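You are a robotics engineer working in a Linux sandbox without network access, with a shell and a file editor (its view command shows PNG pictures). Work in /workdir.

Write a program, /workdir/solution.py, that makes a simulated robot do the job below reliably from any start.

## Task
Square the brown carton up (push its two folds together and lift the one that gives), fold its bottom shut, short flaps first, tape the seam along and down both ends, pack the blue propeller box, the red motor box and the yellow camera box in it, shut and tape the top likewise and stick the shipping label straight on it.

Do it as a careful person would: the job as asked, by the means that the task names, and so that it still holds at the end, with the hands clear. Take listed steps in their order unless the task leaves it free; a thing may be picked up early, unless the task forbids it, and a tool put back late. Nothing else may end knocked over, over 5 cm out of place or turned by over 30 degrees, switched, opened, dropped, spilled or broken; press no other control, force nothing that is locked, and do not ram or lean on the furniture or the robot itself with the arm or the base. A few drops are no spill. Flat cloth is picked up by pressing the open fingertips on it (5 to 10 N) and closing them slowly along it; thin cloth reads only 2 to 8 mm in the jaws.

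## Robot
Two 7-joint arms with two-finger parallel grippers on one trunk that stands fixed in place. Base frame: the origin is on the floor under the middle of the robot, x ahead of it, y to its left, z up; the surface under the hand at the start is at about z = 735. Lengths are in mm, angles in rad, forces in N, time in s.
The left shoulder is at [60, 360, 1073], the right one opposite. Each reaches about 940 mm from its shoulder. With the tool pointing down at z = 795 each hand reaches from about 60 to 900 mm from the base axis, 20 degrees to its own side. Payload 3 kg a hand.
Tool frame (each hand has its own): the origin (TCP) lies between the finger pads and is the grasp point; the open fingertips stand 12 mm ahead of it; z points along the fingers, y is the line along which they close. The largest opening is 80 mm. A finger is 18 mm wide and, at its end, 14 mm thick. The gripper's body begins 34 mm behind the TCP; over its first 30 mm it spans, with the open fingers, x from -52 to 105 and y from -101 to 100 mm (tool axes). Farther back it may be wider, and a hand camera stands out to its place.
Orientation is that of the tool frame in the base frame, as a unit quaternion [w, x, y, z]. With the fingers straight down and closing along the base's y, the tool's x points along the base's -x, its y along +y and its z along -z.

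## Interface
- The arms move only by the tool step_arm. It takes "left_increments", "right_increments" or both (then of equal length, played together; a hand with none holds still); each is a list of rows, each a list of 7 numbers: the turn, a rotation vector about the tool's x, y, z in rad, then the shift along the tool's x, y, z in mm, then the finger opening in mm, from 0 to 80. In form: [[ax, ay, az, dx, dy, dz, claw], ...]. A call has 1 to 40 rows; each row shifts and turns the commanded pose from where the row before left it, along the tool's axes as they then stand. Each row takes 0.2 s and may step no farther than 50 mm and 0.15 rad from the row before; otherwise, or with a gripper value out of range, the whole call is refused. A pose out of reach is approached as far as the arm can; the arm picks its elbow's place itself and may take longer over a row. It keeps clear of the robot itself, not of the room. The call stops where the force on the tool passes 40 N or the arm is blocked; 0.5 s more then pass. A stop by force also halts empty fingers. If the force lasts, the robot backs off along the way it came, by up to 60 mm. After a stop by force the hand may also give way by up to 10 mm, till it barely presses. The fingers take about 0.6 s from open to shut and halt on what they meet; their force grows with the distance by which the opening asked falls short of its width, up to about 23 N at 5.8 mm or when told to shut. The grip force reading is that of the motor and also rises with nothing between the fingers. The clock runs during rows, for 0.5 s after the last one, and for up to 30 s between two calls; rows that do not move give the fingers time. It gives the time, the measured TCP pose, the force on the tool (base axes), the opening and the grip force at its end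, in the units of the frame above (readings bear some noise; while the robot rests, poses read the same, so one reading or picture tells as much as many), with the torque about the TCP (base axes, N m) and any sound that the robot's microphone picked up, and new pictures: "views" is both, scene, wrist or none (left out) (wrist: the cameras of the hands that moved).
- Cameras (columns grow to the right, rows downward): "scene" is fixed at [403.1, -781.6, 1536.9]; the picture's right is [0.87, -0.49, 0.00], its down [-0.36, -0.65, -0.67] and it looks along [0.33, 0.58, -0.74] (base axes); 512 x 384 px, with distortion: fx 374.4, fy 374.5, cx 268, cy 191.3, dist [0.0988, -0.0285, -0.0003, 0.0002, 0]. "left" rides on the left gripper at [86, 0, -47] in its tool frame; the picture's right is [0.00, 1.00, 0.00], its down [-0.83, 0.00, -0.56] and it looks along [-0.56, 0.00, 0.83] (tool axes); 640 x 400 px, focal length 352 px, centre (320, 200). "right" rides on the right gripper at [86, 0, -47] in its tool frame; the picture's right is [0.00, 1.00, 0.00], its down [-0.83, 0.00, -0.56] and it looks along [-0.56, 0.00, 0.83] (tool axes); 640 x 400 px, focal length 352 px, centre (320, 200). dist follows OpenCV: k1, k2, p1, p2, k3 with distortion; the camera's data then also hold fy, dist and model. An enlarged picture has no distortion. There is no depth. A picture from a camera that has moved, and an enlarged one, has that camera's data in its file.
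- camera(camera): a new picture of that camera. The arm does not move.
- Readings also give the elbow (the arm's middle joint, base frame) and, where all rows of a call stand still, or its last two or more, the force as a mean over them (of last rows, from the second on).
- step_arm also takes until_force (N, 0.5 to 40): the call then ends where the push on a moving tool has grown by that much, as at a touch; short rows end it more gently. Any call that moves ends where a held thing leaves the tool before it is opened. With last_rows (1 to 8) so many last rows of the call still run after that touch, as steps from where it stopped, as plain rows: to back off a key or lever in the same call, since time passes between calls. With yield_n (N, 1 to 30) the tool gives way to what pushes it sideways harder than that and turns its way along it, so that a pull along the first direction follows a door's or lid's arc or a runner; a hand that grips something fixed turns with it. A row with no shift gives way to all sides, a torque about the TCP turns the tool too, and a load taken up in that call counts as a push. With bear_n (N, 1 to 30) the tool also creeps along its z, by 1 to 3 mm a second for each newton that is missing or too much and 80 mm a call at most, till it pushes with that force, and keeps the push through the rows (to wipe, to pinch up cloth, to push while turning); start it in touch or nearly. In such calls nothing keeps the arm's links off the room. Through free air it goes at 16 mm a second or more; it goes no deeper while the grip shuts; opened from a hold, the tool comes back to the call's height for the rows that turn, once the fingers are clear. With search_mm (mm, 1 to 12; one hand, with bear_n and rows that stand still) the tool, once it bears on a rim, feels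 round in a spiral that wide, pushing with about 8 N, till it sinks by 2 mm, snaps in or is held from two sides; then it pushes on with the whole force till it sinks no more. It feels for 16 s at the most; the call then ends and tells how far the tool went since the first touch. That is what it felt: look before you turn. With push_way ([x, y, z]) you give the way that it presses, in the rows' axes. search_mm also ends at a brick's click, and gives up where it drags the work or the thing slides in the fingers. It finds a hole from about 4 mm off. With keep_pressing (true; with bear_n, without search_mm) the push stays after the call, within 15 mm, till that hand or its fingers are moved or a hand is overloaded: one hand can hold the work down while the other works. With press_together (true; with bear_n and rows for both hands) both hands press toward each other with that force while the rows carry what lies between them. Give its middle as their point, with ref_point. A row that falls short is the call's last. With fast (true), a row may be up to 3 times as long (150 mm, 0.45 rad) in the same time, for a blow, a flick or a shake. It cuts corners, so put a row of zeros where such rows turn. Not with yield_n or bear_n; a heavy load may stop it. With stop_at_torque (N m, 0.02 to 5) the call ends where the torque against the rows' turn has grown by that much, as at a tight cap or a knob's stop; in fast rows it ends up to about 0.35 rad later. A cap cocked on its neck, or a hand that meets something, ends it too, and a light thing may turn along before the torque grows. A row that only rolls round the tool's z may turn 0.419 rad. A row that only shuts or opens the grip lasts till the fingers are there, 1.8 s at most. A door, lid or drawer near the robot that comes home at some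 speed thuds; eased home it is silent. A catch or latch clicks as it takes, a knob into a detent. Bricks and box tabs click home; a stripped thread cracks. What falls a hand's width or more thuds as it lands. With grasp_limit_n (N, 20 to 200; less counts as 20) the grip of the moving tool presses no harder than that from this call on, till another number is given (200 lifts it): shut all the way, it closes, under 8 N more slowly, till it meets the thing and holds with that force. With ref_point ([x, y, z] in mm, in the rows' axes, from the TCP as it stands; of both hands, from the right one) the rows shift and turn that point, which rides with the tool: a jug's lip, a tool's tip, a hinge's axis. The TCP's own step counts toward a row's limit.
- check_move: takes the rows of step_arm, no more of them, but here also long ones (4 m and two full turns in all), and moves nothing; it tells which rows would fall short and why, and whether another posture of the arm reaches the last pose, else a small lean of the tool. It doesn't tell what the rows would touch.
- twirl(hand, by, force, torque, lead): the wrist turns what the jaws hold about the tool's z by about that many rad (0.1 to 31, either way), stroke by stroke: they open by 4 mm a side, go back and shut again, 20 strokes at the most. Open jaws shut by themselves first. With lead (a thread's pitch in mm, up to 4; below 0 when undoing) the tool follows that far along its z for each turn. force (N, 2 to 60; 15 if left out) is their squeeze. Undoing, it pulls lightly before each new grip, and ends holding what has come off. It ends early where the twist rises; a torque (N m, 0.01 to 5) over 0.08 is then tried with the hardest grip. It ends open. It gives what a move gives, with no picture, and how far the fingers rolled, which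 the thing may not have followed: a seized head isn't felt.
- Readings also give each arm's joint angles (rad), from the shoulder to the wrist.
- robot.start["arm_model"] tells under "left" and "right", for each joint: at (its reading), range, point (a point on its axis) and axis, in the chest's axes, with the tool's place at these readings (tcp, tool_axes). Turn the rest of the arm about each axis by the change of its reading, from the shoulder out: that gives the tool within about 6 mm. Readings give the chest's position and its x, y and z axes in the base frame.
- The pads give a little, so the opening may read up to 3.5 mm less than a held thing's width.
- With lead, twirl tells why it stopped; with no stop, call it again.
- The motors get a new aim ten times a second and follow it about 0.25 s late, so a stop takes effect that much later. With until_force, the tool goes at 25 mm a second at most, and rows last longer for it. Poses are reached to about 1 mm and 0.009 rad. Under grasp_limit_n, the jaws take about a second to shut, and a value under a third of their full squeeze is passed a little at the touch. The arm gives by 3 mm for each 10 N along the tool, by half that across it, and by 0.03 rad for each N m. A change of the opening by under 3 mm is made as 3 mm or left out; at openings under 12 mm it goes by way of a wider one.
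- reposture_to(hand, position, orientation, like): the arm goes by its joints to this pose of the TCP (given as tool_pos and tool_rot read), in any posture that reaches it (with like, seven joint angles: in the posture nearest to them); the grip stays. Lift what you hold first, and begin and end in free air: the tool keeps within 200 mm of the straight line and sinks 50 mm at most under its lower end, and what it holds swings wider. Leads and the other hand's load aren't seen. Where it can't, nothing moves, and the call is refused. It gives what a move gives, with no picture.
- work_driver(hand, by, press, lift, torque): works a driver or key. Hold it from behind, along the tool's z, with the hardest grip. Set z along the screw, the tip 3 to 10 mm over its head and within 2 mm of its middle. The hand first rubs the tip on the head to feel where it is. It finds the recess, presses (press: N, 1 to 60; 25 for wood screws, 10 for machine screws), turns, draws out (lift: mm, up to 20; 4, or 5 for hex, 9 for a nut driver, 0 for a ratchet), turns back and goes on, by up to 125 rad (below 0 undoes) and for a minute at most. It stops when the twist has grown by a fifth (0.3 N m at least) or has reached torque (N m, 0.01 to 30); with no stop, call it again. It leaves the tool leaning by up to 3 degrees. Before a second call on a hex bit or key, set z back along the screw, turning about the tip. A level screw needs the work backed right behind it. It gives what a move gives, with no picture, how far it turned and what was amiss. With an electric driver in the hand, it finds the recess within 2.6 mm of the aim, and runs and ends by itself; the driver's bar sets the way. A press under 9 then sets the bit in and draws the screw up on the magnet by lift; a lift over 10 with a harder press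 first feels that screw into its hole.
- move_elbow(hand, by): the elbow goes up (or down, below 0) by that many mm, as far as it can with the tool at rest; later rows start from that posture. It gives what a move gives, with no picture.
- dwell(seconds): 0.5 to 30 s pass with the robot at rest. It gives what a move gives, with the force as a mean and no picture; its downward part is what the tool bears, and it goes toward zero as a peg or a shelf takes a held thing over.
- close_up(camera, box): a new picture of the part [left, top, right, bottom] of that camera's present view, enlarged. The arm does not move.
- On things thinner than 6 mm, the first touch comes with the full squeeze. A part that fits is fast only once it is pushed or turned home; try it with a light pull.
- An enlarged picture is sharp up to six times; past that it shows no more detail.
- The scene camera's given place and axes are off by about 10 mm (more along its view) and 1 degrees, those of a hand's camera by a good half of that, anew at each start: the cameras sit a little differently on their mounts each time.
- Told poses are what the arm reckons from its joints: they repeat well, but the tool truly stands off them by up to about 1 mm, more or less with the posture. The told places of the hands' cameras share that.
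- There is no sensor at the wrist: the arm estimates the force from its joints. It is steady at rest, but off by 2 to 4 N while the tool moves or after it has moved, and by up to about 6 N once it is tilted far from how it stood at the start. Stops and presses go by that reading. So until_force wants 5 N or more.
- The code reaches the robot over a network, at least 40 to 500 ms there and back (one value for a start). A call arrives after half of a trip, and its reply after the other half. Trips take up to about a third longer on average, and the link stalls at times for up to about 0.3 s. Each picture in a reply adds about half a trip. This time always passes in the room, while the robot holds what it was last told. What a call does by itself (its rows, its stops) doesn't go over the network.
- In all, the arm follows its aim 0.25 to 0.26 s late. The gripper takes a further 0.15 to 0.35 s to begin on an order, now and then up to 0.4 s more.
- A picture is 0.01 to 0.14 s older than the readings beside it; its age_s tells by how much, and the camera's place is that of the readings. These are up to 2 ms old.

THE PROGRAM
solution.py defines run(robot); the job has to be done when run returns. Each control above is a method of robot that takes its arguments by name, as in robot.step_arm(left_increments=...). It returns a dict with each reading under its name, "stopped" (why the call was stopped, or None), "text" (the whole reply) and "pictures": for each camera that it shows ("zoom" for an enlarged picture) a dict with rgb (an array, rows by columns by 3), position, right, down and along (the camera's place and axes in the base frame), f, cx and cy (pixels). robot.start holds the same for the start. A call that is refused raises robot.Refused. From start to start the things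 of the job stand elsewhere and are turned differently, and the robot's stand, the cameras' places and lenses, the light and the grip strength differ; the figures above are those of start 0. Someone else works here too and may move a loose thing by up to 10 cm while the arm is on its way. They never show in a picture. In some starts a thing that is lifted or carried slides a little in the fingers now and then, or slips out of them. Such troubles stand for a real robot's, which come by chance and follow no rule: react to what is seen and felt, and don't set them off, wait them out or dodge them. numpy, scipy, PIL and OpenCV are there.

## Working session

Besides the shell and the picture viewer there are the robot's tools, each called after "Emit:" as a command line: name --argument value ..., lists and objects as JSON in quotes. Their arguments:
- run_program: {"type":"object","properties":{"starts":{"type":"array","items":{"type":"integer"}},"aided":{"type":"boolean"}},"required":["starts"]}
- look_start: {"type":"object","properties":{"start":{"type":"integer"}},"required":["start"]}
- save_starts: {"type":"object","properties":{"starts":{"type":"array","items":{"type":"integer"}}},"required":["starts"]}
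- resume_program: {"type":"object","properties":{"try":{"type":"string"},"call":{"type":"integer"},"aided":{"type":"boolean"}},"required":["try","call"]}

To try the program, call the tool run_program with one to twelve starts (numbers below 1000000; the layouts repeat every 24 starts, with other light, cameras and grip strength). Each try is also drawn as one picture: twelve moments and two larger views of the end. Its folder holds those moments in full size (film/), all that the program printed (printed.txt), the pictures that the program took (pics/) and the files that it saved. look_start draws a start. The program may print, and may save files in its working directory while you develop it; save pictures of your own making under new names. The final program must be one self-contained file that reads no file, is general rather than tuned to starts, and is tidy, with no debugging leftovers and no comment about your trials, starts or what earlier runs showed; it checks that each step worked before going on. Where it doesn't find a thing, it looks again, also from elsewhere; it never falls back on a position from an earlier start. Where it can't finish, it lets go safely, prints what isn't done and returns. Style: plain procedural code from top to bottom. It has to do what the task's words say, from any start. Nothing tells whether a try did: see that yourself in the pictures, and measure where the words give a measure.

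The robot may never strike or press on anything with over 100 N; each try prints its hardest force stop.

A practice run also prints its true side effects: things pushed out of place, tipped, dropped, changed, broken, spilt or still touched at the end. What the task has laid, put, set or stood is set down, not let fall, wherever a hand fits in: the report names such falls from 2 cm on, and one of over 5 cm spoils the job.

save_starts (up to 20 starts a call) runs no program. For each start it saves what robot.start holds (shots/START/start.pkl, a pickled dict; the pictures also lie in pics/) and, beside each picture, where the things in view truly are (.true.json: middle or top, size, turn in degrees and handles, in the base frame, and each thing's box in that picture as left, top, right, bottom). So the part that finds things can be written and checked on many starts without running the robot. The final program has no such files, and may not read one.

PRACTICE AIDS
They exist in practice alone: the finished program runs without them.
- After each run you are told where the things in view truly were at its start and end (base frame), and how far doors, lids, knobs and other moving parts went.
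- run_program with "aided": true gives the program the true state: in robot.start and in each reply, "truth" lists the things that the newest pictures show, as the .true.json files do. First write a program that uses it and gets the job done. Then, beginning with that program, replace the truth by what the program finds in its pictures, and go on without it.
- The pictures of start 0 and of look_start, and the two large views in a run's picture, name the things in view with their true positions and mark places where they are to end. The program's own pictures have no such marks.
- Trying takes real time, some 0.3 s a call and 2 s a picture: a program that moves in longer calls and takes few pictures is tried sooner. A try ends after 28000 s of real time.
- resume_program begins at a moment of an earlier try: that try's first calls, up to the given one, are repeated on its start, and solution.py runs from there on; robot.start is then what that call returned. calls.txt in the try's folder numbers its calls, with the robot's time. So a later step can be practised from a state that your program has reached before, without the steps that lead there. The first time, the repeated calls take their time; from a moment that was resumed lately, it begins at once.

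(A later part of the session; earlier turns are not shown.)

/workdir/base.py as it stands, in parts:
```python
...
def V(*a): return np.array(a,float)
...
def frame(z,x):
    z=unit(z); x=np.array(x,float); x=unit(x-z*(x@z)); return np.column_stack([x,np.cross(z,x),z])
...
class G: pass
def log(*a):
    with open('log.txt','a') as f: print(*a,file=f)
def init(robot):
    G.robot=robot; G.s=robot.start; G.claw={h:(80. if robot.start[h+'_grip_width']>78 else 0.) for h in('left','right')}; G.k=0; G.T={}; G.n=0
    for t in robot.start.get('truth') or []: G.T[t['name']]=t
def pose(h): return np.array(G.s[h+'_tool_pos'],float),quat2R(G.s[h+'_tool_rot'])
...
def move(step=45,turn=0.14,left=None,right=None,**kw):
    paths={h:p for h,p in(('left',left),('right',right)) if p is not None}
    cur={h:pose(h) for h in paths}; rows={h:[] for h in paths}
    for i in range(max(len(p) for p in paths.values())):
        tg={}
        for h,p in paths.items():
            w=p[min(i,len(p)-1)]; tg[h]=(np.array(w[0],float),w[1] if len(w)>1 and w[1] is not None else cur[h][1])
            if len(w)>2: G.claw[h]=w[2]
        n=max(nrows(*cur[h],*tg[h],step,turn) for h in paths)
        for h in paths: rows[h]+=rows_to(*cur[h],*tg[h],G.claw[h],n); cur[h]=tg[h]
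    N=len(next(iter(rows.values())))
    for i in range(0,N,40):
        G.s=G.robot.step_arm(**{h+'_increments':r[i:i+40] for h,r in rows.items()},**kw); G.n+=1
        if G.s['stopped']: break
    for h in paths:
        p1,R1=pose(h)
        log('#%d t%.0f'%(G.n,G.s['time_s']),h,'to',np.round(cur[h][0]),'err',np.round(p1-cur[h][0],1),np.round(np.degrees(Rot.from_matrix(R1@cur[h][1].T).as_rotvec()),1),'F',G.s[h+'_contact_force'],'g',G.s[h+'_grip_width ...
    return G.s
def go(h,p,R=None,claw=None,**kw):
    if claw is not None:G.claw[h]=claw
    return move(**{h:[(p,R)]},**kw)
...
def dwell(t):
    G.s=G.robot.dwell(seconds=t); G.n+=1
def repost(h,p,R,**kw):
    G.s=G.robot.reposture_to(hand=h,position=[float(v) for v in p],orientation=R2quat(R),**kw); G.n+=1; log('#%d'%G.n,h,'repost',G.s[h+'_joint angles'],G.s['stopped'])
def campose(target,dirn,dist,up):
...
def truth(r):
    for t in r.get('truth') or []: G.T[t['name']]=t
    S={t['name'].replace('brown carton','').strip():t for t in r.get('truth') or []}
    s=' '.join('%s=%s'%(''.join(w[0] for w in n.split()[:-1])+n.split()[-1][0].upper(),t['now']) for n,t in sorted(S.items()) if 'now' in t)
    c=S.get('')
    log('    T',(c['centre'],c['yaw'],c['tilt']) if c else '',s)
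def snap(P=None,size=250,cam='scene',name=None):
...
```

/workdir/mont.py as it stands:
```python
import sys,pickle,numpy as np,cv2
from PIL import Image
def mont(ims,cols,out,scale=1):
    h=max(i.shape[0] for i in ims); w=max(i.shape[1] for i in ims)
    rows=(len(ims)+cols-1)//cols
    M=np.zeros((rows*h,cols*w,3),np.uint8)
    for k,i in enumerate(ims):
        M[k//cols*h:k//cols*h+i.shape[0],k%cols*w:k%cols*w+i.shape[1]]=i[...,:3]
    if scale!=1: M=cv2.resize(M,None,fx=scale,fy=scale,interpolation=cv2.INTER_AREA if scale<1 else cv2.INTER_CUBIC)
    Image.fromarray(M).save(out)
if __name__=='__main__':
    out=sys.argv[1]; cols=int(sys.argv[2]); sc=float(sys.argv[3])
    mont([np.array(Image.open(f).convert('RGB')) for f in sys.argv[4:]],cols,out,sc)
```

Emit:
run_program --starts '[8]' --aided true

```text
start 8: the program ran to its end; ended at 20 s after 18 calls; force stops 1, the hardest at 40 N; side effects: none; picture: runs/007_start8/film.png
truly, at the start (base frame, mm): brown carton middle [705.0, -70.0, 737.0], turned -90.0 degrees; blue propeller box middle [747.0, 333.0, 750.0], turned 92.0 degrees; brown carton inside top [660.0, -70.0, 823.0], turned -90.0 degrees; red motor box middle [651.0, 280.0, 752.0], turned -178.0 degrees; yellow camera box middle [554.0, 326.0, 752.0], turned -17.0 degrees; shipping label middle [805.0, 185.0, 810.0], turned -90.0 degrees; brown carton back bottom flap middle [611.0, -240.0, 747.0], turned to 0.0 degrees (shut 90.0, open 0.0); brown carton back wall middle [705.0, -240.0, 747.0], turned to 178.0 degrees (shut 90.0, open 0.0); brown carton front bottom flap middle [611.0, -70.0, 737.0], turned to 0.0 degrees (shut 90.0, open 0.0); brown carton left bottom flap middle [615.0, -35.0, 744.0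], turned to 0.0 degrees (shut 90.0, open 0.0); brown carton left wall middle [705.0, -35.0, 744.0], turned to 2.0 degrees (shut 90.0, open 0.0); brown carton back top flap middle [799.0, -240.0, 747.0], turned to 0.0 degrees (shut 90.0, open 0.0); brown carton front top flap middle [799.0, -70.0, 737.0], turned to 0.0 degrees (shut 90.0, open 0.0); brown carton left top flap middle [795.0, -35.0, 744.0], turned to 0.0 degrees (shut 90.0, open 0.0); red tape gun middle [719.0, -488.0, 764.0], turned 5.0 degrees
truly, at the end (base frame, mm): brown carton middle [706.0, -67.0, 737.0], turned -90.0 degrees; blue propeller box middle [747.0, 333.0, 750.0], turned 92.0 degrees; brown carton inside top [661.0, -67.0, 823.0], turned -90.0 degrees; red motor box middle [651.0, 280.0, 752.0], turned -178.0 degrees; yellow camera box middle [554.0, 326.0, 752.0], turned -17.0 degrees; shipping label middle [805.0, 185.0, 810.0], turned -90.0 degrees; brown carton left wall middle [706.0, -32.0, 744.0], turned to 2.0 degrees (shut 90.0, open 0.0); brown carton left bottom flap middle [616.0, -32.0, 744.0], turned to 0.0 degrees (shut 90.0, open 0.0); brown carton left top flap middle [796.0, -32.0, 744.0], turned to 0.0 degrees (shut 90.0, open 0.0); brown carton back wall middle [706.0, -237.0, 747.0], turned to 178.0 degrees (shut 90.0, open 0.0); brown carton front bottom flap middle [612.0, -67.0, 737.0], turned to 0.0 degrees (shut 90.0, open 0.0); brown carton front top flap middle [800.0, -67.0, 737.0], turned to 0.0 degrees (shut 90.0, open 0.0); brown carton back bottom flap middle [612.0, -237.0, 747.0], turned to 0.0 degrees (shut 90.0, open 0.0); brown carton back top flap middle [800.0, -237.0, 747.0], turned to 0.0 degrees (shut 90.0, open 0.0); label feeder middle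 [831.0, 185.0, 772.0], turned -90.0 degrees; red tape gun middle [719.0, -488.0, 764.0], turned 5.0 degrees
truly, parts that move: brown carton back bottom flap turns from 90 (shut) to 0 (open) degrees: 0 at the start, 0 to 0 on the way, 0 at the end; brown carton back wall turns from 90 (shut) to 0 (open) degrees: 178 at the start, 178 to 178 on the way, 178 at the end; brown carton front bottom flap turns from 90 (shut) to 0 (open) degrees: 0 at the start, 0 to 0 on the way, 0 at the end; brown carton left bottom flap turns from 90 (shut) to 0 (open) degrees: 0 at the start, 0 to 0 on the way, 0 at the end; brown carton left wall turns from 90 (shut) to 0 (open) degrees: 2 at the start, 2 to 2 on the way, 2 at the end; brown carton back top flap turns from 90 (shut) to 0 (open) degrees: 0 at the start, 0 to 0 on the way, 0 at the end; brown carton front top flap turns from 90 (shut) to 0 (open) degrees: 0 at the start, 0 to 0 on the way, 0 at the end; brown carton left top flap turns from 90 (shut) to 0 (open) degrees: 0 at the start, 0 to 0 on the way, 0 at the end
```

```bash
cd /workdir; cat > last.sh <<'E'
#!/bin/bash
# last.sh cols scale glob
R=$(ls -d runs/*/ | tail -1); echo $R; cut -c1-${W:-190} $R/log.txt | tail -${N:-60}; tail -5 $R/printed.txt | cut -c1-300
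python3 mont.py v/a.png ${1:-3} ${2:-0.8} $(ls $R/${3:-s[0-9]*}.png); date
E
chmod +x last.sh; ./last.sh
```

```text
runs/007_start8/
#1 t3 left to [690.  75. 900.] err [0.4 0.1 0.1] [0.  0.2 0.2] F [0.0, -0.1, 1.5] g 50.0 0.0 
#1 t3 right to [ 705. -380.  900.] err [0.  0.1 0.1] [0. 0. 0.] F [-1.8, 0.4, -0.9] g 50.0 0.0 
#2 t5 left to [690.  70. 770.] err [-0.4  0.  -0.3] [-0.2 -0.2 -0.3] F [0.6, -0.2, -0.3] g 50.0 0.0 
#2 t5 right to [ 705. -380.  770.] err [-0.4  0.2  1.2] [0. 0. 0.] F [-1.3, 0.0, -0.7] g 50.0 0.1 
#3 t7 left to [690.  70. 735.] err [ 0.1 -0.2 12.3] [0. 0. 0.] F [0.1, 2.7, 0.8] g 50.0 0.2 stopped in row 1 (left hand): the force on the tool changed by as much as was asked; the commanded
#4 t9 right to [ 705. -380.  735.] err [-0.1 -0.2 12.5] [0. 0. 0.] F [0.1, -0.3, -0.4] g 50.0 0.1 stopped in row 1 (right hand): the force on the tool passed its limit at 40 N (the readings 
#5 t10 left to [690.  70. 749.] err [-0.2  0.1 -0.3] [-0.2 -0.1  0.2] F [-0.7, 0.9, 0.2] g 50.0 0.1 
#5 t10 right to [ 705. -380.  750.] err [-0.1  0.  -1.5] [0. 0. 0.] F [0.6, 0.1, -0.5] g 50.0 0.1 
#6 t11 left to [690.  60. 749.] err [0.4 0.9 0.1] [ 0.4 -0.1 -0.2] F [-0.2, -1.6, 1.0] g 50.0 0.1 
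#7 t12 right to [ 705. -340.  750.] err [  0.8 -25.6  -0.4] [0. 0. 0.] F [-0.8, -1.4, 1.2] g 50.0 0.0 stopped in row 1 (right hand): the force on the tool changed by as much as was asked; th
   snap s01
    T ([706.0, -67.0, 737.0], -90.0, 0) bbF=0.0 btF=0.0 bW=178.0 fbF=0.0 ftF=0.0 lbF=0.0 ltF=0.0 lW=2.0
#9 t14 right to [ 706. -365.  764.] err [-0.2  1.  -1. ] [ 0.  -0.2  0. ] F [-0.5, -1.0, -0.3] g 50.0 0.1 
  L [0.7, -1.0, 0.5]
   snap s02
    T ([706.0, -67.0, 737.0], -90.0, 0) bbF=0.0 btF=0.0 bW=178.0 fbF=0.0 ftF=0.0 lbF=0.0 ltF=0.0 lW=2.0
#11 t15 right to [ 706. -363.  779.] err [-0.5 -1.1  0.7] [0.  0.2 0. ] F [-0.6, 0.0, -0.4] g 50.0 0.0 
  L [0.2, -1.3, 0.2]
   snap s03
    T ([706.0, -67.0, 737.0], -90.0, 0) bbF=0.0 btF=0.0 bW=178.0 fbF=0.0 ftF=0.0 lbF=0.0 ltF=0.0 lW=2.0
#13 t16 right to [ 706. -356.  807.] err [ 0.1  0.3 -0.1] [0. 0. 0.] F [-0.2, 1.0, -0.4] g 50.0 0.0 
  L [0.0, -1.2, 0.5]
   snap s04
    T ([706.0, -67.0, 737.0], -90.0, 0) bbF=0.0 btF=0.0 bW=178.0 fbF=0.0 ftF=0.0 lbF=0.0 ltF=0.0 lW=2.0
#15 t18 right to [ 706. -343.  834.] err [ 0.8 -0.1  0. ] [0. 0. 0.] F [-1.4, -0.2, -2.0] g 50.0 0.1 
  L [0.2, -1.3, 0.4]
   snap s05
    T ([706.0, -67.0, 737.0], -90.0, 0) bbF=0.0 btF=0.0 bW=178.0 fbF=0.0 ftF=0.0 lbF=0.0 ltF=0.0 lW=2.0
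#17 t19 right to [ 706. -316.  869.] err [ 0.  -0.1  0.2] [0. 0. 0.] F [-1.3, -1.2, -1.4] g 50.0 0.0 
  L [0.0, -1.3, 0.1]
   snap s06
    T ([706.0, -67.0, 737.0], -90.0, 0) bbF=0.0 btF=0.0 bW=178.0 fbF=0.0 ftF=0.0 lbF=0.0 ltF=0.0 lW=2.0
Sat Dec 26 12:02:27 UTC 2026
```

View /workdir/v/a.png

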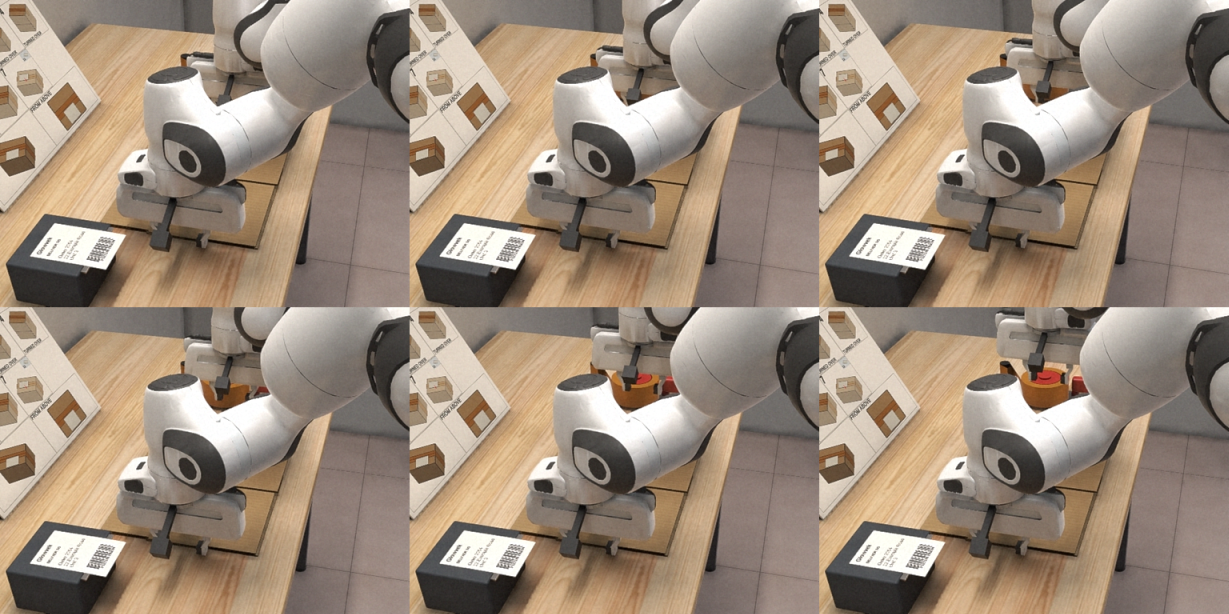

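```bash
cd /workdir; cat base.py > solution.py; cat >> solution.py <<'E'
def run(robot):
    init(robot); G.claw={'left':50,'right':50}
    pr=pose('right')[0]
    go('right',pr+V(0,3,0)); log('  L',G.s['left_contact_force'],pose('left')[0]); snap()
    for a in [5,10,20,30,45]:
        a=np.radians(a); go('right',pr+V(0,3+170*(1-np.cos(a)),170*np.sin(a)-6*np.cos(a)),step=10); log('  L',G.s['left_contact_force']); snap()
E
```

```text
(no output)
```

Emit:
resume_program --try "runs/007_start8" --call 7 --aided true

```text
start 8: the program ran to its end; ended at 20 s after 12 calls; force stops 2, the hardest at 42 N; side effects: order carton right is still touched; order carton left is still touched; picture: runs/008_start8/film.png
truly, at the start (base frame, mm): brown carton middle [705.0, -70.0, 737.0], turned -90.0 degrees; blue propeller box middle [747.0, 333.0, 750.0], turned 92.0 degrees; brown carton inside top [660.0, -70.0, 823.0], turned -90.0 degrees; red motor box middle [651.0, 280.0, 752.0], turned -178.0 degrees; yellow camera box middle [554.0, 326.0, 752.0], turned -17.0 degrees; shipping label middle [805.0, 185.0, 810.0], turned -90.0 degrees; brown carton back bottom flap middle [611.0, -240.0, 747.0], turned to 0.0 degrees (shut 90.0, open 0.0); brown carton back wall middle [705.0, -240.0, 747.0], turned to 178.0 degrees (shut 90.0, open 0.0); brown carton front bottom flap middle [611.0, -70.0, 737.0], turned to 0.0 degrees (shut 90.0, open 0.0); brown carton left bottom flap middle [615.0, -35.0, 744.0], turned to 0.0 degrees (shut 90.0, open 0.0); brown carton left wall middle [705.0, -35.0, 744.0], turned to 2.0 degrees (shut 90.0, open 0.0); brown carton back top flap middle [799.0, -240.0, 747.0], turned to 0.0 degrees (shut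 90.0, open 0.0); brown carton front top flap middle [799.0, -70.0, 737.0], turned to 0.0 degrees (shut 90.0, open 0.0); brown carton left top flap middle [795.0, -35.0, 744.0], turned to 0.0 degrees (shut 90.0, open 0.0); red tape gun middle [719.0, -488.0, 764.0], turned 5.0 degrees
truly, at the end (base frame, mm): brown carton middle [709.0, -46.0, 767.0], turned -90.0 degrees; blue propeller box middle [747.0, 333.0, 750.0], turned 92.0 degrees; brown carton inside top [664.0, -25.0, 851.0], turned -90.0 degrees; red motor box middle [651.0, 280.0, 752.0], turned -178.0 degrees; yellow camera box middle [554.0, 326.0, 752.0], turned -17.0 degrees; shipping label middle [805.0, 185.0, 810.0], turned -90.0 degrees; brown carton left wall middle [708.0, -11.0, 765.0], turned to 2.1 degrees (shut 90.0, open 0.0); brown carton left bottom flap middle [618.0, -11.0, 765.0], turned to 0.0 degrees (shut 90.0, open 0.0); brown carton back wall middle [709.0, -208.0, 819.0], turned to 177.9 degrees (shut 90.0, open 0.0); brown carton left top flap middle [798.0, -10.0, 765.0], turned to 0.0 degrees (shut 90.0, open 0.0); brown carton front bottom flap middle [615.0, -47.0, 767.0], turned to 0.0 degrees (shut 90.0, open 0.0); brown carton back bottom flap middle [615.0, -209.0, 819.0], turned to 0.0 degrees (shut 90.0, open 0.0); brown carton back top flap middle [803.0, -208.0, 819.0], turned to 0.0 degrees (shut 90.0, open 0.0); brown carton front top flap middle [802.0, -46.0, 767.0], turned to 0.0 degrees (shut 90.0, open 0.0); red tape gun middle [719.0, -488.0, 764.0], turned 5.0 degrees; label feeder middle [831.0, 185.0, 772.0], turned -90.0 degrees
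truly, parts that move: brown carton back bottom flap turns from 90 (shut) to 0 (open) degrees: 0 at the start, 0 to 0 on the way, 0 at the end; brown carton back wall turns from 90 (shut) to 0 (open) degrees: 178 at the start, 177.9 to 178 on the way, 177.9 at the end; brown carton front bottom flap turns from 90 (shut) to 0 (open) degrees: 0 at the start, 0 to 0 on the way, 0 at the end; brown carton left bottom flap turns from 90 (shut) to 0 (open) degrees: 0 at the start, 0 to 0 on the way, 0 at the end; brown carton left wall turns from 90 (shut) to 0 (open) degrees: 2 at the start, 2 to 2.1 on the way, 2.1 at the end; brown carton back top flap turns from 90 (shut) to 0 (open) degrees: 0 at the start, 0 to 0 on the way, 0 at the end; brown carton front top flap turns from 90 (shut) to 0 (open) degrees: 0 at the start, 0 to 0 on the way, 0 at the end; brown carton left top flap turns from 90 (shut) to 0 (open) degrees: 0 at the start, 0 to 0 on the way, 0 at the end
```

```bash
cd /workdir; ./last.sh
```

```text
runs/008_start8/
#1 t13 right to [ 706. -363.  749.] err [-0.7 -1.9  0.1] [-0.2  0.  -0.1] F [-0.1, -4.5, 0.7] g 50.0 0.0 
  L [1.1, 0.9, 0.9] [691.   62.9 748.7]
   snap s01
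    T ([706.0, -66.0, 737.0], -90.0, 0) bbF=0.0 btF=0.0 bW=178.0 fbF=0.0 ftF=0.0 lbF=0.0 ltF=0.0 lW=2.0
#3 t14 right to [ 706. -362.  758.] err [ 0.5 -0.7 -1. ] [-0.   0.   0.1] F [-1.7, -5.4, -1.7] g 50.0 0.0 
  L [1.9, 2.6, 1.4]
   snap s02
    T ([706.0, -64.0, 739.0], -90.0, 1) bbF=0.0 btF=0.0 bW=178.0 fbF=0.0 ftF=0.0 lbF=0.0 ltF=0.0 lW=2.0
#5 t16 right to [ 706. -360.  773.] err [ 0.2 -1.4  0.4] [-0.1 -0.1  0. ] F [-0.7, -7.2, -1.7] g 50.0 0.0 
  L [1.3, 4.1, 2.0]
   snap s03
    T ([706.0, -63.0, 744.0], -90.0, 3) bbF=0.0 btF=0.0 bW=178.0 fbF=0.0 ftF=0.0 lbF=0.0 ltF=0.0 lW=2.0
#7 t17 right to [ 706. -352.  802.] err [-0.3 -3.2  1.3] [ 0.  -0.2 -0.2] F [-0.1, -13.1, 0.3] g 50.0 0.2 
  L [0.1, 8.7, 2.9]
   snap s04
    T ([706.0, -60.0, 752.0], -90.0, 7) bbF=0.0 btF=0.0 bW=178.0 fbF=0.0 ftF=0.0 lbF=0.0 ltF=0.0 lW=2.0
#9 t18 right to [ 706. -340.  829.] err [ 1.2 -6.1  1. ] [-0.3 -0.2 -0. ] F [-0.6, -25.2, 2.8] g 50.0 0.3 
  L [-0.7, 16.5, 3.4]
   snap s05
    T ([707.0, -54.0, 760.0], -90.0, 11) bbF=0.0 btF=0.0 bW=178.0 fbF=0.0 ftF=0.0 lbF=0.0 ltF=0.0 lW=2.1
#11 t20 right to [ 706. -313.  865.] err [  2.3 -21.4 -10. ] [-0.4 -0.2  0.2] F [-1.2, -1.6, 0.8] g 50.0 0.6 stopped in row 5 (right hand): the force on the tool passed its limit at 42 N (th
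  L [-0.6, 2.8, 0.8]
   snap s06
    T ([708.0, -46.0, 767.0], -90.0, 15) bbF=0.0 btF=0.0 bW=177.9 fbF=0.0 ftF=0.0 lbF=0.0 ltF=0.0 lW=2.1
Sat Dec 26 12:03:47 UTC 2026
```

```bash
cd /workdir; cat base.py > solution.py; cat >> solution.py <<'E'
def run(robot):
    init(robot); G.claw={'left':50,'right':50}
    pr=pose('right')[0]; pl=pose('left')[0]
    for zl,zr in [(748.5,748.5),(751,756),(748.5,757)]:
        snap(); c=G.T['brown carton']['centre']; yl=c[1]+120+9; yr=c[1]-290-9
        log('=== ',zl,zr)
        move(left=[([705,yl+6,zl],)],right=[([705,yr-6,zr],)])
        move(left=[([705,yl,zl],)],right=[([705,yr,zr],)])
        for d,dz in [(2,0),(4,0),(5.5,0),(5.5,2),(5.5,4),(6,8),(6,12)]:
            move(left=[([705,yl-d,zl],)],right=[([705,yr+d,zr+dz],)]); truth(robot.camera(camera='left'))
            if G.s['stopped']: break
        if G.T['brown carton left wall']['now']>4: snap(); return
        move(left=[([705,yl+6,zl],)],right=[([705,yr-6,zr],)])
E
```

```text
(no output)
```

Emit:
resume_program --try "runs/007_start8" --call 7 --aided true

```text
start 8: the program ran to its end; ended at 37 s after 48 calls; force stops 3, the hardest at 44 N; side effects: none; picture: runs/009_start8/film.png
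truly, at the start (base frame, mm): brown carton middle [705.0, -70.0, 737.0], turned -90.0 degrees; blue propeller box middle [747.0, 333.0, 750.0], turned 92.0 degrees; brown carton inside top [660.0, -70.0, 823.0], turned -90.0 degrees; red motor box middle [651.0, 280.0, 752.0], turned -178.0 degrees; yellow camera box middle [554.0, 326.0, 752.0], turned -17.0 degrees; shipping label middle [805.0, 185.0, 810.0], turned -90.0 degrees; brown carton back bottom flap middle [611.0, -240.0, 747.0], turned to 0.0 degrees (shut 90.0, open 0.0); brown carton back wall middle [705.0, -240.0, 747.0], turned to 178.0 degrees (shut 90.0, open 0.0); brown carton front bottom flap middle [611.0, -70.0, 737.0], turned to 0.0 degrees (shut 90.0, open 0.0); brown carton left bottom flap middle [615.0, -35.0, 744.0], turned to 0.0 degrees (shut 90.0, open 0.0); brown carton left wall middle [705.0, -35.0, 744.0], turned to 2.0 degrees (shut 90.0, open 0.0); brown carton back top flap middle [799.0, -240.0, 747.0], turned to 0.0 degrees (shut 90.0, open 0.0); brown carton front top flap middle [799.0, -70.0, 737.0], turned to 0.0 degrees (shut 90.0, open 0.0); brown carton left top flap middle [795.0, -35.0, 744.0], turned to 0.0 degrees (shut 90.0, open 0.0); red tape gun middle [719.0, -488.0, 764.0], turned 5.0 degrees
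truly, at the end (base frame, mm): brown carton middle [707.0, -70.0, 737.0], turned -90.0 degrees; blue propeller box middle [747.0, 333.0, 750.0], turned 92.0 degrees; red motor box middle [651.0, 280.0, 752.0], turned -178.0 degrees; yellow camera box middle [554.0, 326.0, 752.0], turned -17.0 degrees; shipping label middle [805.0, 185.0, 810.0], turned -90.0 degrees; brown carton left wall middle [707.0, -35.0, 744.0], turned to 2.0 degrees (shut 90.0, open 0.0); red tape gun middle [719.0, -488.0, 764.0], turned 5.0 degrees; brown carton left bottom flap middle [617.0, -34.0, 744.0], turned to 0.0 degrees (shut 90.0, open 0.0); brown carton back wall middle [706.0, -240.0, 747.0], turned to 178.0 degrees (shut 90.0, open 0.0); brown carton left top flap middle [797.0, -35.0, 744.0], turned to 0.0 degrees (shut 90.0, open 0.0); brown carton back bottom flap middle [612.0, -239.0, 747.0], turned to 0.0 degrees (shut 90.0, open 0.0); brown carton back top flap middle [800.0, -240.0, 747.0], turned to 0.0 degrees (shut 90.0, open 0.0); brown carton front bottom flap middle [613.0, -69.0, 737.0], turned to 0.0 degrees (shut 90.0, open 0.0); brown carton front top flap middle [801.0, -70.0, 737.0], turned to 0.0 degrees (shut 90.0, open 0.0); label feeder middle [831.0, 185.0, 772.0], turned -90.0 degrees
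truly, parts that move: brown carton back bottom flap turns from 90 (shut) to 0 (open) degrees: 0 at the start, 0 to 0 on the way, 0 at the end; brown carton back wall turns from 90 (shut) to 0 (open) degrees: 178 at the start, 176.5 to 178 on the way, 178 at the end; brown carton front bottom flap turns from 90 (shut) to 0 (open) degrees: 0 at the start, 0 to 0 on the way, 0 at the end; brown carton left bottom flap turns from 90 (shut) to 0 (open) degrees: 0 at the start, 0 to 0 on the way, 0 at the end; brown carton left wall turns from 90 (shut) to 0 (open) degrees: 2 at the start, 2 to 3.6 on the way, 2 at the end; brown carton back top flap turns from 90 (shut) to 0 (open) degrees: 0 at the start, 0 to 0 on the way, 0 at the end; brown carton front top flap turns from 90 (shut) to 0 (open) degrees: 0 at the start, 0 to 0 on the way, 0 at the end; brown carton left top flap turns from 90 (shut) to 0 (open) degrees: 0 at the start, 0 to 0 on the way, 0 at the end
```

```bash
cd /workdir; N=100 W=140 ./last.sh
```

```text
runs/009_start8/
   snap s01
    T ([706.0, -67.0, 737.0], -90.0, 0) bbF=0.0 btF=0.0 bW=178.0 fbF=0.0 ftF=0.0 lbF=0.0 ltF=0.0 lW=2.0
===  748.5 748.5
#2 t13 left to [705.  68. 748.] err [-0.5  0.1 -0.6] [-0.1  0.1 -0.2] F [-1.2, -2.0, 0.4] g 50.0 0.1 
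#2 t13 right to [ 705. -372.  748.] err [-0.2  0.6 -0.6] [ 0.  -0.2  0. ] F [-0.4, 0.7, 0.7] g 50.0 0.1 
#3 t14 left to [705.  62. 748.] err [ 0.1  0.  -0.1] [ 0.1 -0.1 -0. ] F [-0.5, 0.1, 0.9] g 50.0 0.0 
#3 t14 right to [ 705. -366.  748.] err [ 0.  -0.3  0.6] [0.  0.2 0. ] F [-1.9, -1.2, 0.3] g 50.0 0.0 
#4 t15 left to [705.  60. 748.] err [0.1 1.7 0.2] [ 0.  -0.   0.2] F [-0.3, 3.5, 1.0] g 50.0 0.0 
#4 t15 right to [ 705. -364.  748.] err [ 0.2 -1.9  0.1] [-0.1 -0.1 -0.1] F [-1.1, -4.0, 1.3] g 50.0 0.0 
    T ([706.0, -67.0, 737.0], -90.0, 0) bbF=0.0 btF=0.0 bW=178.0 fbF=0.0 ftF=0.0 lbF=0.0 ltF=0.0 lW=2.0
#5 t16 left to [705.  58. 748.] err [0.6 3.6 0. ] [0.2 0.  0. ] F [-0.9, 9.2, 0.9] g 50.1 0.4 
#5 t16 right to [ 705. -362.  748.] err [ 0.3 -3.9  0.2] [-0.1 -0.1 -0.1] F [-1.6, -11.0, 2.0] g 50.0 0.0 
    T ([706.0, -67.0, 737.0], -90.0, 0) bbF=0.0 btF=0.0 bW=178.0 fbF=0.0 ftF=0.0 lbF=0.0 ltF=0.0 lW=2.0
#6 t17 left to [705.  56. 748.] err [ 0.9  4.8 -0.2] [ 0.5  0.  -0.2] F [-2.4, 18.8, 3.0] g 50.1 0.1 
#6 t17 right to [ 705. -360.  748.] err [-0.2 -5.2  0.1] [-0.4  0.1 -0.2] F [-0.9, -21.3, 1.5] g 49.8 0.0 
    T ([706.0, -67.0, 737.0], -90.0, 0) bbF=0.0 btF=0.0 bW=178.0 fbF=0.0 ftF=0.0 lbF=0.0 ltF=0.0 lW=2.0
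#7 t18 left to [705.  56. 748.] err [ 1.1  4.8 -0.2] [0.2 0.1 0. ] F [-1.5, 26.7, 2.6] g 50.1 0.2 
#7 t18 right to [ 705. -360.  750.] err [-0.3 -4.9 -0.3] [-0.2  0.  -0. ] F [-1.6, -28.9, -0.2] g 49.8 0.0 
    T ([707.0, -67.0, 737.0], -90.0, 0) bbF=0.0 btF=0.0 bW=177.6 fbF=0.0 ftF=0.0 lbF=0.0 ltF=0.0 lW=2.4
#8 t18 left to [705.  56. 748.] err [ 1.2  4.7 -0.1] [0.4 0.1 0.2] F [-0.6, 35.9, 3.5] g 50.1 0.1 
#8 t18 right to [ 705. -360.  752.] err [ 0.1 -4.8 -0.2] [-0.2  0.  -0. ] F [-1.4, -36.6, -0.8] g 49.8 0.1 
    T ([707.0, -67.0, 737.0], -90.0, 0) bbF=0.0 btF=0.0 bW=176.8 fbF=0.0 ftF=0.0 lbF=0.0 ltF=0.0 lW=3.2
#9 t20 left to [705.  56. 748.] err [ 1.2  5.4 -0.1] [ 0.2 -0.1 -0.2] F [-2.4, 0.7, 0.5] g 50.0 0.4 stopped in row 1 (left hand): the force 
#9 t20 right to [ 705. -360.  756.] err [-0.3 -5.5 -2.7] [-0.2  0.   0.2] F [-1.1, -2.4, -1.0] g 50.0 0.0 stopped in row 1 (left hand): the 
    T ([706.0, -67.0, 737.0], -90.0, 0) bbF=0.0 btF=0.0 bW=178.0 fbF=0.0 ftF=0.0 lbF=0.0 ltF=0.0 lW=2.0
#10 t20 left to [705.  68. 748.] err [ 0.1 -0.9  0.6] [-0.2 -0.1 -0. ] F [-0.1, -0.7, -1.1] g 50.0 0.0 
#10 t20 right to [ 705. -372.  748.] err [0.6 0.8 0.3] [ 0.2 -0.  -0.2] F [-1.0, 0.9, 1.2] g 50.0 0.0 
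   snap s02
    T ([706.0, -67.0, 737.0], -90.0, 0) bbF=0.0 btF=0.0 bW=178.0 fbF=0.0 ftF=0.0 lbF=0.0 ltF=0.0 lW=2.0
===  751 756
#12 t21 left to [705.  68. 751.] err [-0.2  0.4 -0.5] [0.1 0.1 0.2] F [0.2, 0.5, -0.9] g 50.0 0.1 
#12 t21 right to [ 705. -372.  756.] err [-0.2 -0.4  0. ] [-0.2  0.  -0. ] F [-1.1, 1.0, -0.7] g 50.0 0.1 
#13 t22 left to [705.  62. 751.] err [ 0.3  1.  -0.4] [0. 0. 0.] F [-0.3, -0.4, 0.1] g 50.0 0.0 
#13 t22 right to [ 705. -366.  756.] err [0.1 0.2 0.2] [0. 0. 0.] F [-1.2, -1.3, 0.0] g 50.0 0.0 
#14 t23 left to [705.  60. 751.] err [0.4 0.5 0.7] [ 0.2 -0.  -0. ] F [0.5, 3.3, -1.2] g 50.0 0.1 
#14 t23 right to [ 705. -364.  756.] err [-0.4 -2.1  0. ] [ 0.1 -0.1  0. ] F [-1.0, -4.0, 0.6] g 50.0 0.1 
    T ([706.0, -67.0, 737.0], -90.0, 0) bbF=0.0 btF=0.0 bW=178.0 fbF=0.0 ftF=0.0 lbF=0.0 ltF=0.0 lW=2.0
#15 t24 left to [705.  58. 751.] err [0.8 2.8 0.1] [ 0.2  0.  -0. ] F [0.5, 9.0, 2.4] g 50.0 0.0 
#15 t24 right to [ 705. -362.  756.] err [ 0.1 -3.4  0.1] [-0.2  0.1 -0. ] F [-0.5, -11.0, 0.2] g 50.1 0.5 
    T ([707.0, -67.0, 737.0], -90.0, 0) bbF=0.0 btF=0.0 bW=178.0 fbF=0.0 ftF=0.0 lbF=0.0 ltF=0.0 lW=2.0
#16 t25 left to [705.  56. 751.] err [0.9 4.3 0.1] [ 0.3  0.  -0.2] F [-1.2, 17.2, 3.6] g 50.0 0.1 
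#16 t25 right to [ 705. -360.  756.] err [-0.6 -4.5  0.1] [-0.3  0.  -0. ] F [-1.0, -19.2, -0.4] g 50.1 0.1 
    T ([707.0, -67.0, 737.0], -90.0, 0) bbF=0.0 btF=0.0 bW=178.0 fbF=0.0 ftF=0.0 lbF=0.0 ltF=0.0 lW=2.0
#17 t26 left to [705.  56. 751.] err [1.1 4.3 0.1] [ 0.3 -0.   0.2] F [-1.3, 24.7, 5.3] g 50.0 0.0 
#17 t26 right to [ 705. -360.  758.] err [ 0.4 -4.4 -0.3] [-0.3  0.  -0. ] F [-1.8, -26.3, -2.0] g 50.1 0.7 
    T ([707.0, -67.0, 737.0], -90.0, 0) bbF=0.0 btF=0.0 bW=177.6 fbF=0.0 ftF=0.0 lbF=0.0 ltF=0.0 lW=2.4
#18 t26 left to [705.  56. 751.] err [1.1 4.2 0.1] [0.2 0.1 0. ] F [-0.9, 32.3, 6.3] g 50.0 0.0 
#18 t26 right to [ 705. -360.  760.] err [ 0.1 -4.1  0.5] [-0.2  0.  -0. ] F [-0.9, -32.4, -1.1] g 50.1 0.2 
    T ([707.0, -67.0, 737.0], -90.0, 0) bbF=0.0 btF=0.0 bW=176.5 fbF=0.0 ftF=0.0 lbF=0.0 ltF=0.0 lW=3.6
#19 t28 left to [705.  56. 751.] err [1.3 4.4 0.3] [ 0.4 -0.1 -0.1] F [0.7, 1.6, 0.3] g 50.0 0.1 stopped in row 1 (left hand): the force on 
#19 t28 right to [ 705. -360.  764.] err [ 0.2 -3.8  0.2] [-0.3  0.   0.2] F [-0.6, -0.2, -0.6] g 50.0 0.0 stopped in row 1 (left hand): the
    T ([707.0, -68.0, 737.0], -90.0, 0) bbF=0.0 btF=0.0 bW=178.0 fbF=0.0 ftF=0.0 lbF=0.0 ltF=0.0 lW=2.0
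#20 t29 left to [705.  68. 751.] err [0.4 0.2 0.2] [-0.2 -0.1  0.1] F [0.0, -1.7, -1.3] g 50.0 0.0 
#20 t29 right to [ 705. -372.  756.] err [-0.2 -0.7  0.2] [ 0.2 -0.1 -0.2] F [-0.1, 0.0, -0.2] g 50.0 0.0 
   snap s03
    T ([707.0, -68.0, 737.0], -90.0, 0) bbF=0.0 btF=0.0 bW=178.0 fbF=0.0 ftF=0.0 lbF=0.0 ltF=0.0 lW=2.0
===  748.5 757
#22 t30 left to [705.  67. 748.] err [-0.6 -0.1 -0.4] [0.2 0.2 0. ] F [0.4, -0.8, -1.2] g 50.0 0.0 
#22 t30 right to [ 705. -373.  757.] err [0.1 0.5 0.2] [-0.1  0.1 -0. ] F [0.0, 0.4, -0.6] g 50.0 0.1 
#23 t30 left to [705.  61. 748.] err [ 0.6  0.1 -0.6] [0. 0. 0.] F [0.5, 0.4, -0.3] g 50.0 0.0 
#23 t30 right to [ 705. -367.  757.] err [-0.3 -0.6  0.2] [0. 0. 0.] F [0.0, -1.1, 0.3] g 50.0 0.1 
#24 t31 left to [705.  59. 748.] err [0.1 1.5 1. ] [0. 0. 0.] F [1.6, 3.8, -1.3] g 50.0 0.1 
#24 t31 right to [ 705. -365.  757.] err [ 0.5 -1.  -0.2] [0. 0. 0.] F [-0.3, -4.5, 1.0] g 50.0 0.1 
    T ([706.0, -68.0, 737.0], -90.0, 0) bbF=0.0 btF=0.0 bW=178.0 fbF=0.0 ftF=0.0 lbF=0.0 ltF=0.0 lW=2.0
#25 t32 left to [705.  57. 748.] err [0.5 3.5 0.6] [ 0.2  0.  -0.1] F [1.5, 8.1, 0.9] g 50.1 0.0 
#25 t32 right to [ 705. -363.  757.] err [ 0.1 -2.8  0.1] [-0.2 -0.1  0. ] F [-1.0, -8.2, 1.1] g 50.0 0.8 
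    T ([707.0, -68.0, 737.0], -90.0, 0) bbF=0.0 btF=0.0 bW=178.0 fbF=0.0 ftF=0.0 lbF=0.0 ltF=0.0 lW=2.0
#26 t33 left to [705.  56. 748.] err [1.  4.2 0.3] [ 0.3 -0.  -0. ] F [0.3, 17.4, 3.0] g 50.1 0.4 
#26 t33 right to [ 705. -362.  757.] err [-0.3 -4.5  0. ] [-0.2  0.1 -0. ] F [-0.3, -15.2, 0.3] g 50.0 0.2 
    T ([707.0, -68.0, 737.0], -90.0, 0) bbF=0.0 btF=0.0 bW=178.0 fbF=0.0 ftF=0.0 lbF=0.0 ltF=0.0 lW=2.0
#27 t34 left to [705.  56. 748.] err [1.5 3.9 0.3] [0.2 0.1 0. ] F [0.4, 23.5, 5.1] g 50.1 0.6 
#27 t34 right to [ 705. -362.  759.] err [-0.2 -4.5 -0.1] [-0.2 -0.  -0.2] F [-1.3, -23.6, -0.9] g 50.0 0.0 
    T ([707.0, -68.0, 737.0], -90.0, 0) bbF=0.0 btF=0.0 bW=177.4 fbF=0.0 ftF=0.0 lbF=0.0 ltF=0.0 lW=2.6
#28 t35 left to [705.  56. 748.] err [1.5 3.8 0.3] [ 0.2 -0.1 -0. ] F [0.6, 29.5, 5.6] g 50.1 0.4 
#28 t35 right to [ 705. -362.  761.] err [-0.2 -4.4  0.6] [-0.3  0.  -0. ] F [-0.5, -30.8, -0.2] g 50.0 0.3 
    T ([707.0, -68.0, 737.0], -90.0, 0) bbF=0.0 btF=0.0 bW=176.6 fbF=0.0 ftF=0.0 lbF=0.0 ltF=0.0 lW=3.4
#29 t36 left to [705.  55. 748.] err [1.2 3.4 0.8] [ 0.3  0.2 -0.2] F [1.5, -1.2, 0.1] g 50.0 0.0 stopped in row 1 (right hand): the force o
#29 t36 right to [ 705. -361.  765.] err [ 0.3 -2.9  0.4] [-0.3  0.   0.3] F [-1.6, -0.3, -0.2] g 50.0 0.1 stopped in row 1 (right hand): th
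    T ([707.0, -70.0, 737.0], -90.0, 0) bbF=0.0 btF=0.0 bW=178.0 fbF=0.0 ftF=0.0 lbF=0.0 ltF=0.0 lW=2.0
#30 t37 left to [705.  67. 748.] err [-0.5  1.2 -0.4] [-0.1 -0.1  0.2] F [1.8, -2.3, -0.4] g 50.0 0.0 
#30 t37 right to [ 705. -373.  757.] err [-0.4 -1.5 -0.2] [ 0.2 -0.  -0.3] F [-0.4, 1.0, -0.1] g 50.0 0.1 
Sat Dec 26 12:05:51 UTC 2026
```

```bash
cd /workdir; grep -h "stopped in" runs/00[79]*/log.txt | sed 's/.*stopped in/stopped in/' | sort -u | head -4
python3 - <<'E'
s=open('base.py').read()
s=s.replace("G.k=0;","G.k=0; G.cmd={h:pose(h) for h in('left','right')};")
s=s.replace("cur={h:pose(h) for h in paths}","cur={h:G.cmd[h] for h in paths}")
s=s.replace("""        p1,R1=pose(h)
        log('#%d t""","""        p1,R1=pose(h); G.cmd[h]=pose(h) if G.s['stopped'] or 'short' in G.s['text'] else cur[h]
        if 'short' in G.s['text']: log(G.s['text'])
        log('#%d t""")
s=s.replace("G.n+=1; log('#%d'%G.n,h,'repost'","G.n+=1; G.cmd[h]=pose(h); log('#%d'%G.n,h,'repost'")
s=s.replace("G.s['stopped'] or '')","(G.s['stopped'] or '')[:100].replace('the force on the tool',''))")
open('base.py','w').write(s)
E
cat base.py > solution.py; cat >> solution.py <<'E'
def tr(): truth(G.robot.camera(camera='left')); G.n+=1
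def run(robot):
    init(robot)
    RL=frame(-Z,Y); RR=frame(-Z,Y)
    move(left=[([700,70,900],RL,50),([700,68,751],)],right=[([705,-380,900],RR,50),([705,-378,756],)])
    move(left=[([700,59-14,751],)],right=[([705,-369+14,756],)],step=8); tr()
    def arc(a,pre):
        a=np.radians(a); return V(705,-369+170*(1-np.cos(a))+pre,756+170*(np.sin(a)-np.sin(np.radians(2))))
    for a,pre in [(4,14),(6,13),(9,10),(14,6),(20,5),(30,5),(45,5)]:
        move(left=[([700,59-pre,751],)],right=[(arc(a,pre),)],step=6); tr()
    snap([705,-150,800],280)
    go('left',[700,80,760]); tr(); go('left',[560,150,950]); tr()
    for a in (60,75,90,105):
        go('right',arc(a,5)-V(0,0,4),step=8); tr()
    snap([705,-150,800],280)
    go('right',arc(90,5),step=8); go('right',V(705,-380,930),step=10); tr(); dwell(5); tr(); snap([705,-150,800],280)
E
```

```text
stopped in row 1 (left hand): the force on the tool changed by as much as was asked; the commanded pose now lies on the row's line, as far along as the tool got
stopped in row 1 (left hand): the force on the tool passed its limit at 41 N (the readings are from after the stop); the commanded pose is now the measured one
stopped in row 1 (left hand): the force on the tool passed its limit at 44 N (the readings are from after the stop); the commanded pose is now the measured one
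stopped in row 1 (right hand): the force on the tool changed by as much as was asked; the commanded pose now lies on the row's line, as far along as the tool got
```

Emit:
run_program --starts '[8]' --aided true

```text
start 8: the program ran to its end; ended at 38 s after 37 calls; force stops 0; side effects: none; picture: runs/010_start8/film.png
truly, at the start (base frame, mm): brown carton middle [705.0, -70.0, 737.0], turned -90.0 degrees; blue propeller box middle [747.0, 333.0, 750.0], turned 92.0 degrees; brown carton inside top [660.0, -70.0, 823.0], turned -90.0 degrees; red motor box middle [651.0, 280.0, 752.0], turned -178.0 degrees; yellow camera box middle [554.0, 326.0, 752.0], turned -17.0 degrees; shipping label middle [805.0, 185.0, 810.0], turned -90.0 degrees; brown carton back bottom flap middle [611.0, -240.0, 747.0], turned to 0.0 degrees (shut 90.0, open 0.0); brown carton back wall middle [705.0, -240.0, 747.0], turned to 178.0 degrees (shut 90.0, open 0.0); brown carton front bottom flap middle [611.0, -70.0, 737.0], turned to 0.0 degrees (shut 90.0, open 0.0); brown carton left bottom flap middle [615.0, -35.0, 744.0], turned to 0.0 degrees (shut 90.0, open 0.0); brown carton left wall middle [705.0, -35.0, 744.0], turned to 2.0 degrees (shut 90.0, open 0.0); brown carton back top flap middle [799.0, -240.0, 747.0], turned to 0.0 degrees (shut 90.0, open 0.0); brown carton front top flap middle [799.0, -70.0, 737.0], turned to 0.0 degrees (shut 90.0, open 0.0); brown carton left top flap middle [795.0, -35.0, 744.0], turned to 0.0 degrees (shut 90.0, open 0.0); red tape gun middle [719.0, -488.0, 764.0], turned 5.0 degrees
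truly, at the end (base frame, mm): brown carton middle [707.0, -45.0, 737.0], turned -89.0 degrees; blue propeller box middle [747.0, 333.0, 750.0], turned 92.0 degrees; brown carton inside top [662.0, -45.0, 823.0], turned -89.0 degrees; red motor box middle [651.0, 280.0, 752.0], turned -178.0 degrees; yellow camera box middle [554.0, 326.0, 752.0], turned -17.0 degrees; shipping label middle [805.0, 185.0, 810.0], turned -90.0 degrees; red tape gun middle [719.0, -488.0, 764.0], turned 5.0 degrees; brown carton back wall middle [709.0, -214.0, 759.0], turned to 173.8 degrees (shut 90.0, open 0.0); brown carton back bottom flap middle [615.0, -215.0, 759.0], turned to 0.0 degrees (shut 90.0, open 0.0); brown carton back top flap middle [803.0, -212.0, 759.0], turned to 0.0 degrees (shut 90.0, open 0.0); brown carton left bottom flap middle [616.0, -10.0, 750.0], turned to 0.0 degrees (shut 90.0, open 0.0); brown carton front bottom flap middle [613.0, -46.0, 737.0], turned to 0.1 degrees (shut 90.0, open 0.0); brown carton left wall middle [706.0, -9.0, 750.0], turned to 6.2 degrees (shut 90.0, open 0.0); label feeder middle [831.0, 185.0, 772.0], turned -90.0 degrees; brown carton left top flap middle [796.0, -8.0, 750.0], turned to 0.0 degrees (shut 90.0, open 0.0); brown carton front top flap middle [801.0, -43.0, 737.0], turned to 0.4 degrees (shut 90.0, open 0.0)
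truly, parts that move: brown carton back bottom flap turns from 90 (shut) to 0 (open) degrees: 0 at the start, 0 to 0 on the way, 0 at the end; brown carton back wall turns from 90 (shut) to 0 (open) degrees: 178 at the start, 133.6 to 178 on the way, 173.8 at the end; brown carton front bottom flap turns from 90 (shut) to 0 (open) degrees: 0 at the start, 0 to 0.1 on the way, 0.1 at the end; brown carton left bottom flap turns from 90 (shut) to 0 (open) degrees: 0 at the start, 0 to 0 on the way, 0 at the end; brown carton left wall turns from 90 (shut) to 0 (open) degrees: 2 at the start, 2 to 46.5 on the way, 6.2 at the end; brown carton back top flap turns from 90 (shut) to 0 (open) degrees: 0 at the start, 0 to 0 on the way, 0 at the end; brown carton front top flap turns from 90 (shut) to 0 (open) degrees: 0 at the start, 0 to 0.4 on the way, 0.4 at the end; brown carton left top flap turns from 90 (shut) to 0 (open) degrees: 0 at the start, 0 to 0 on the way, 0 at the end
```

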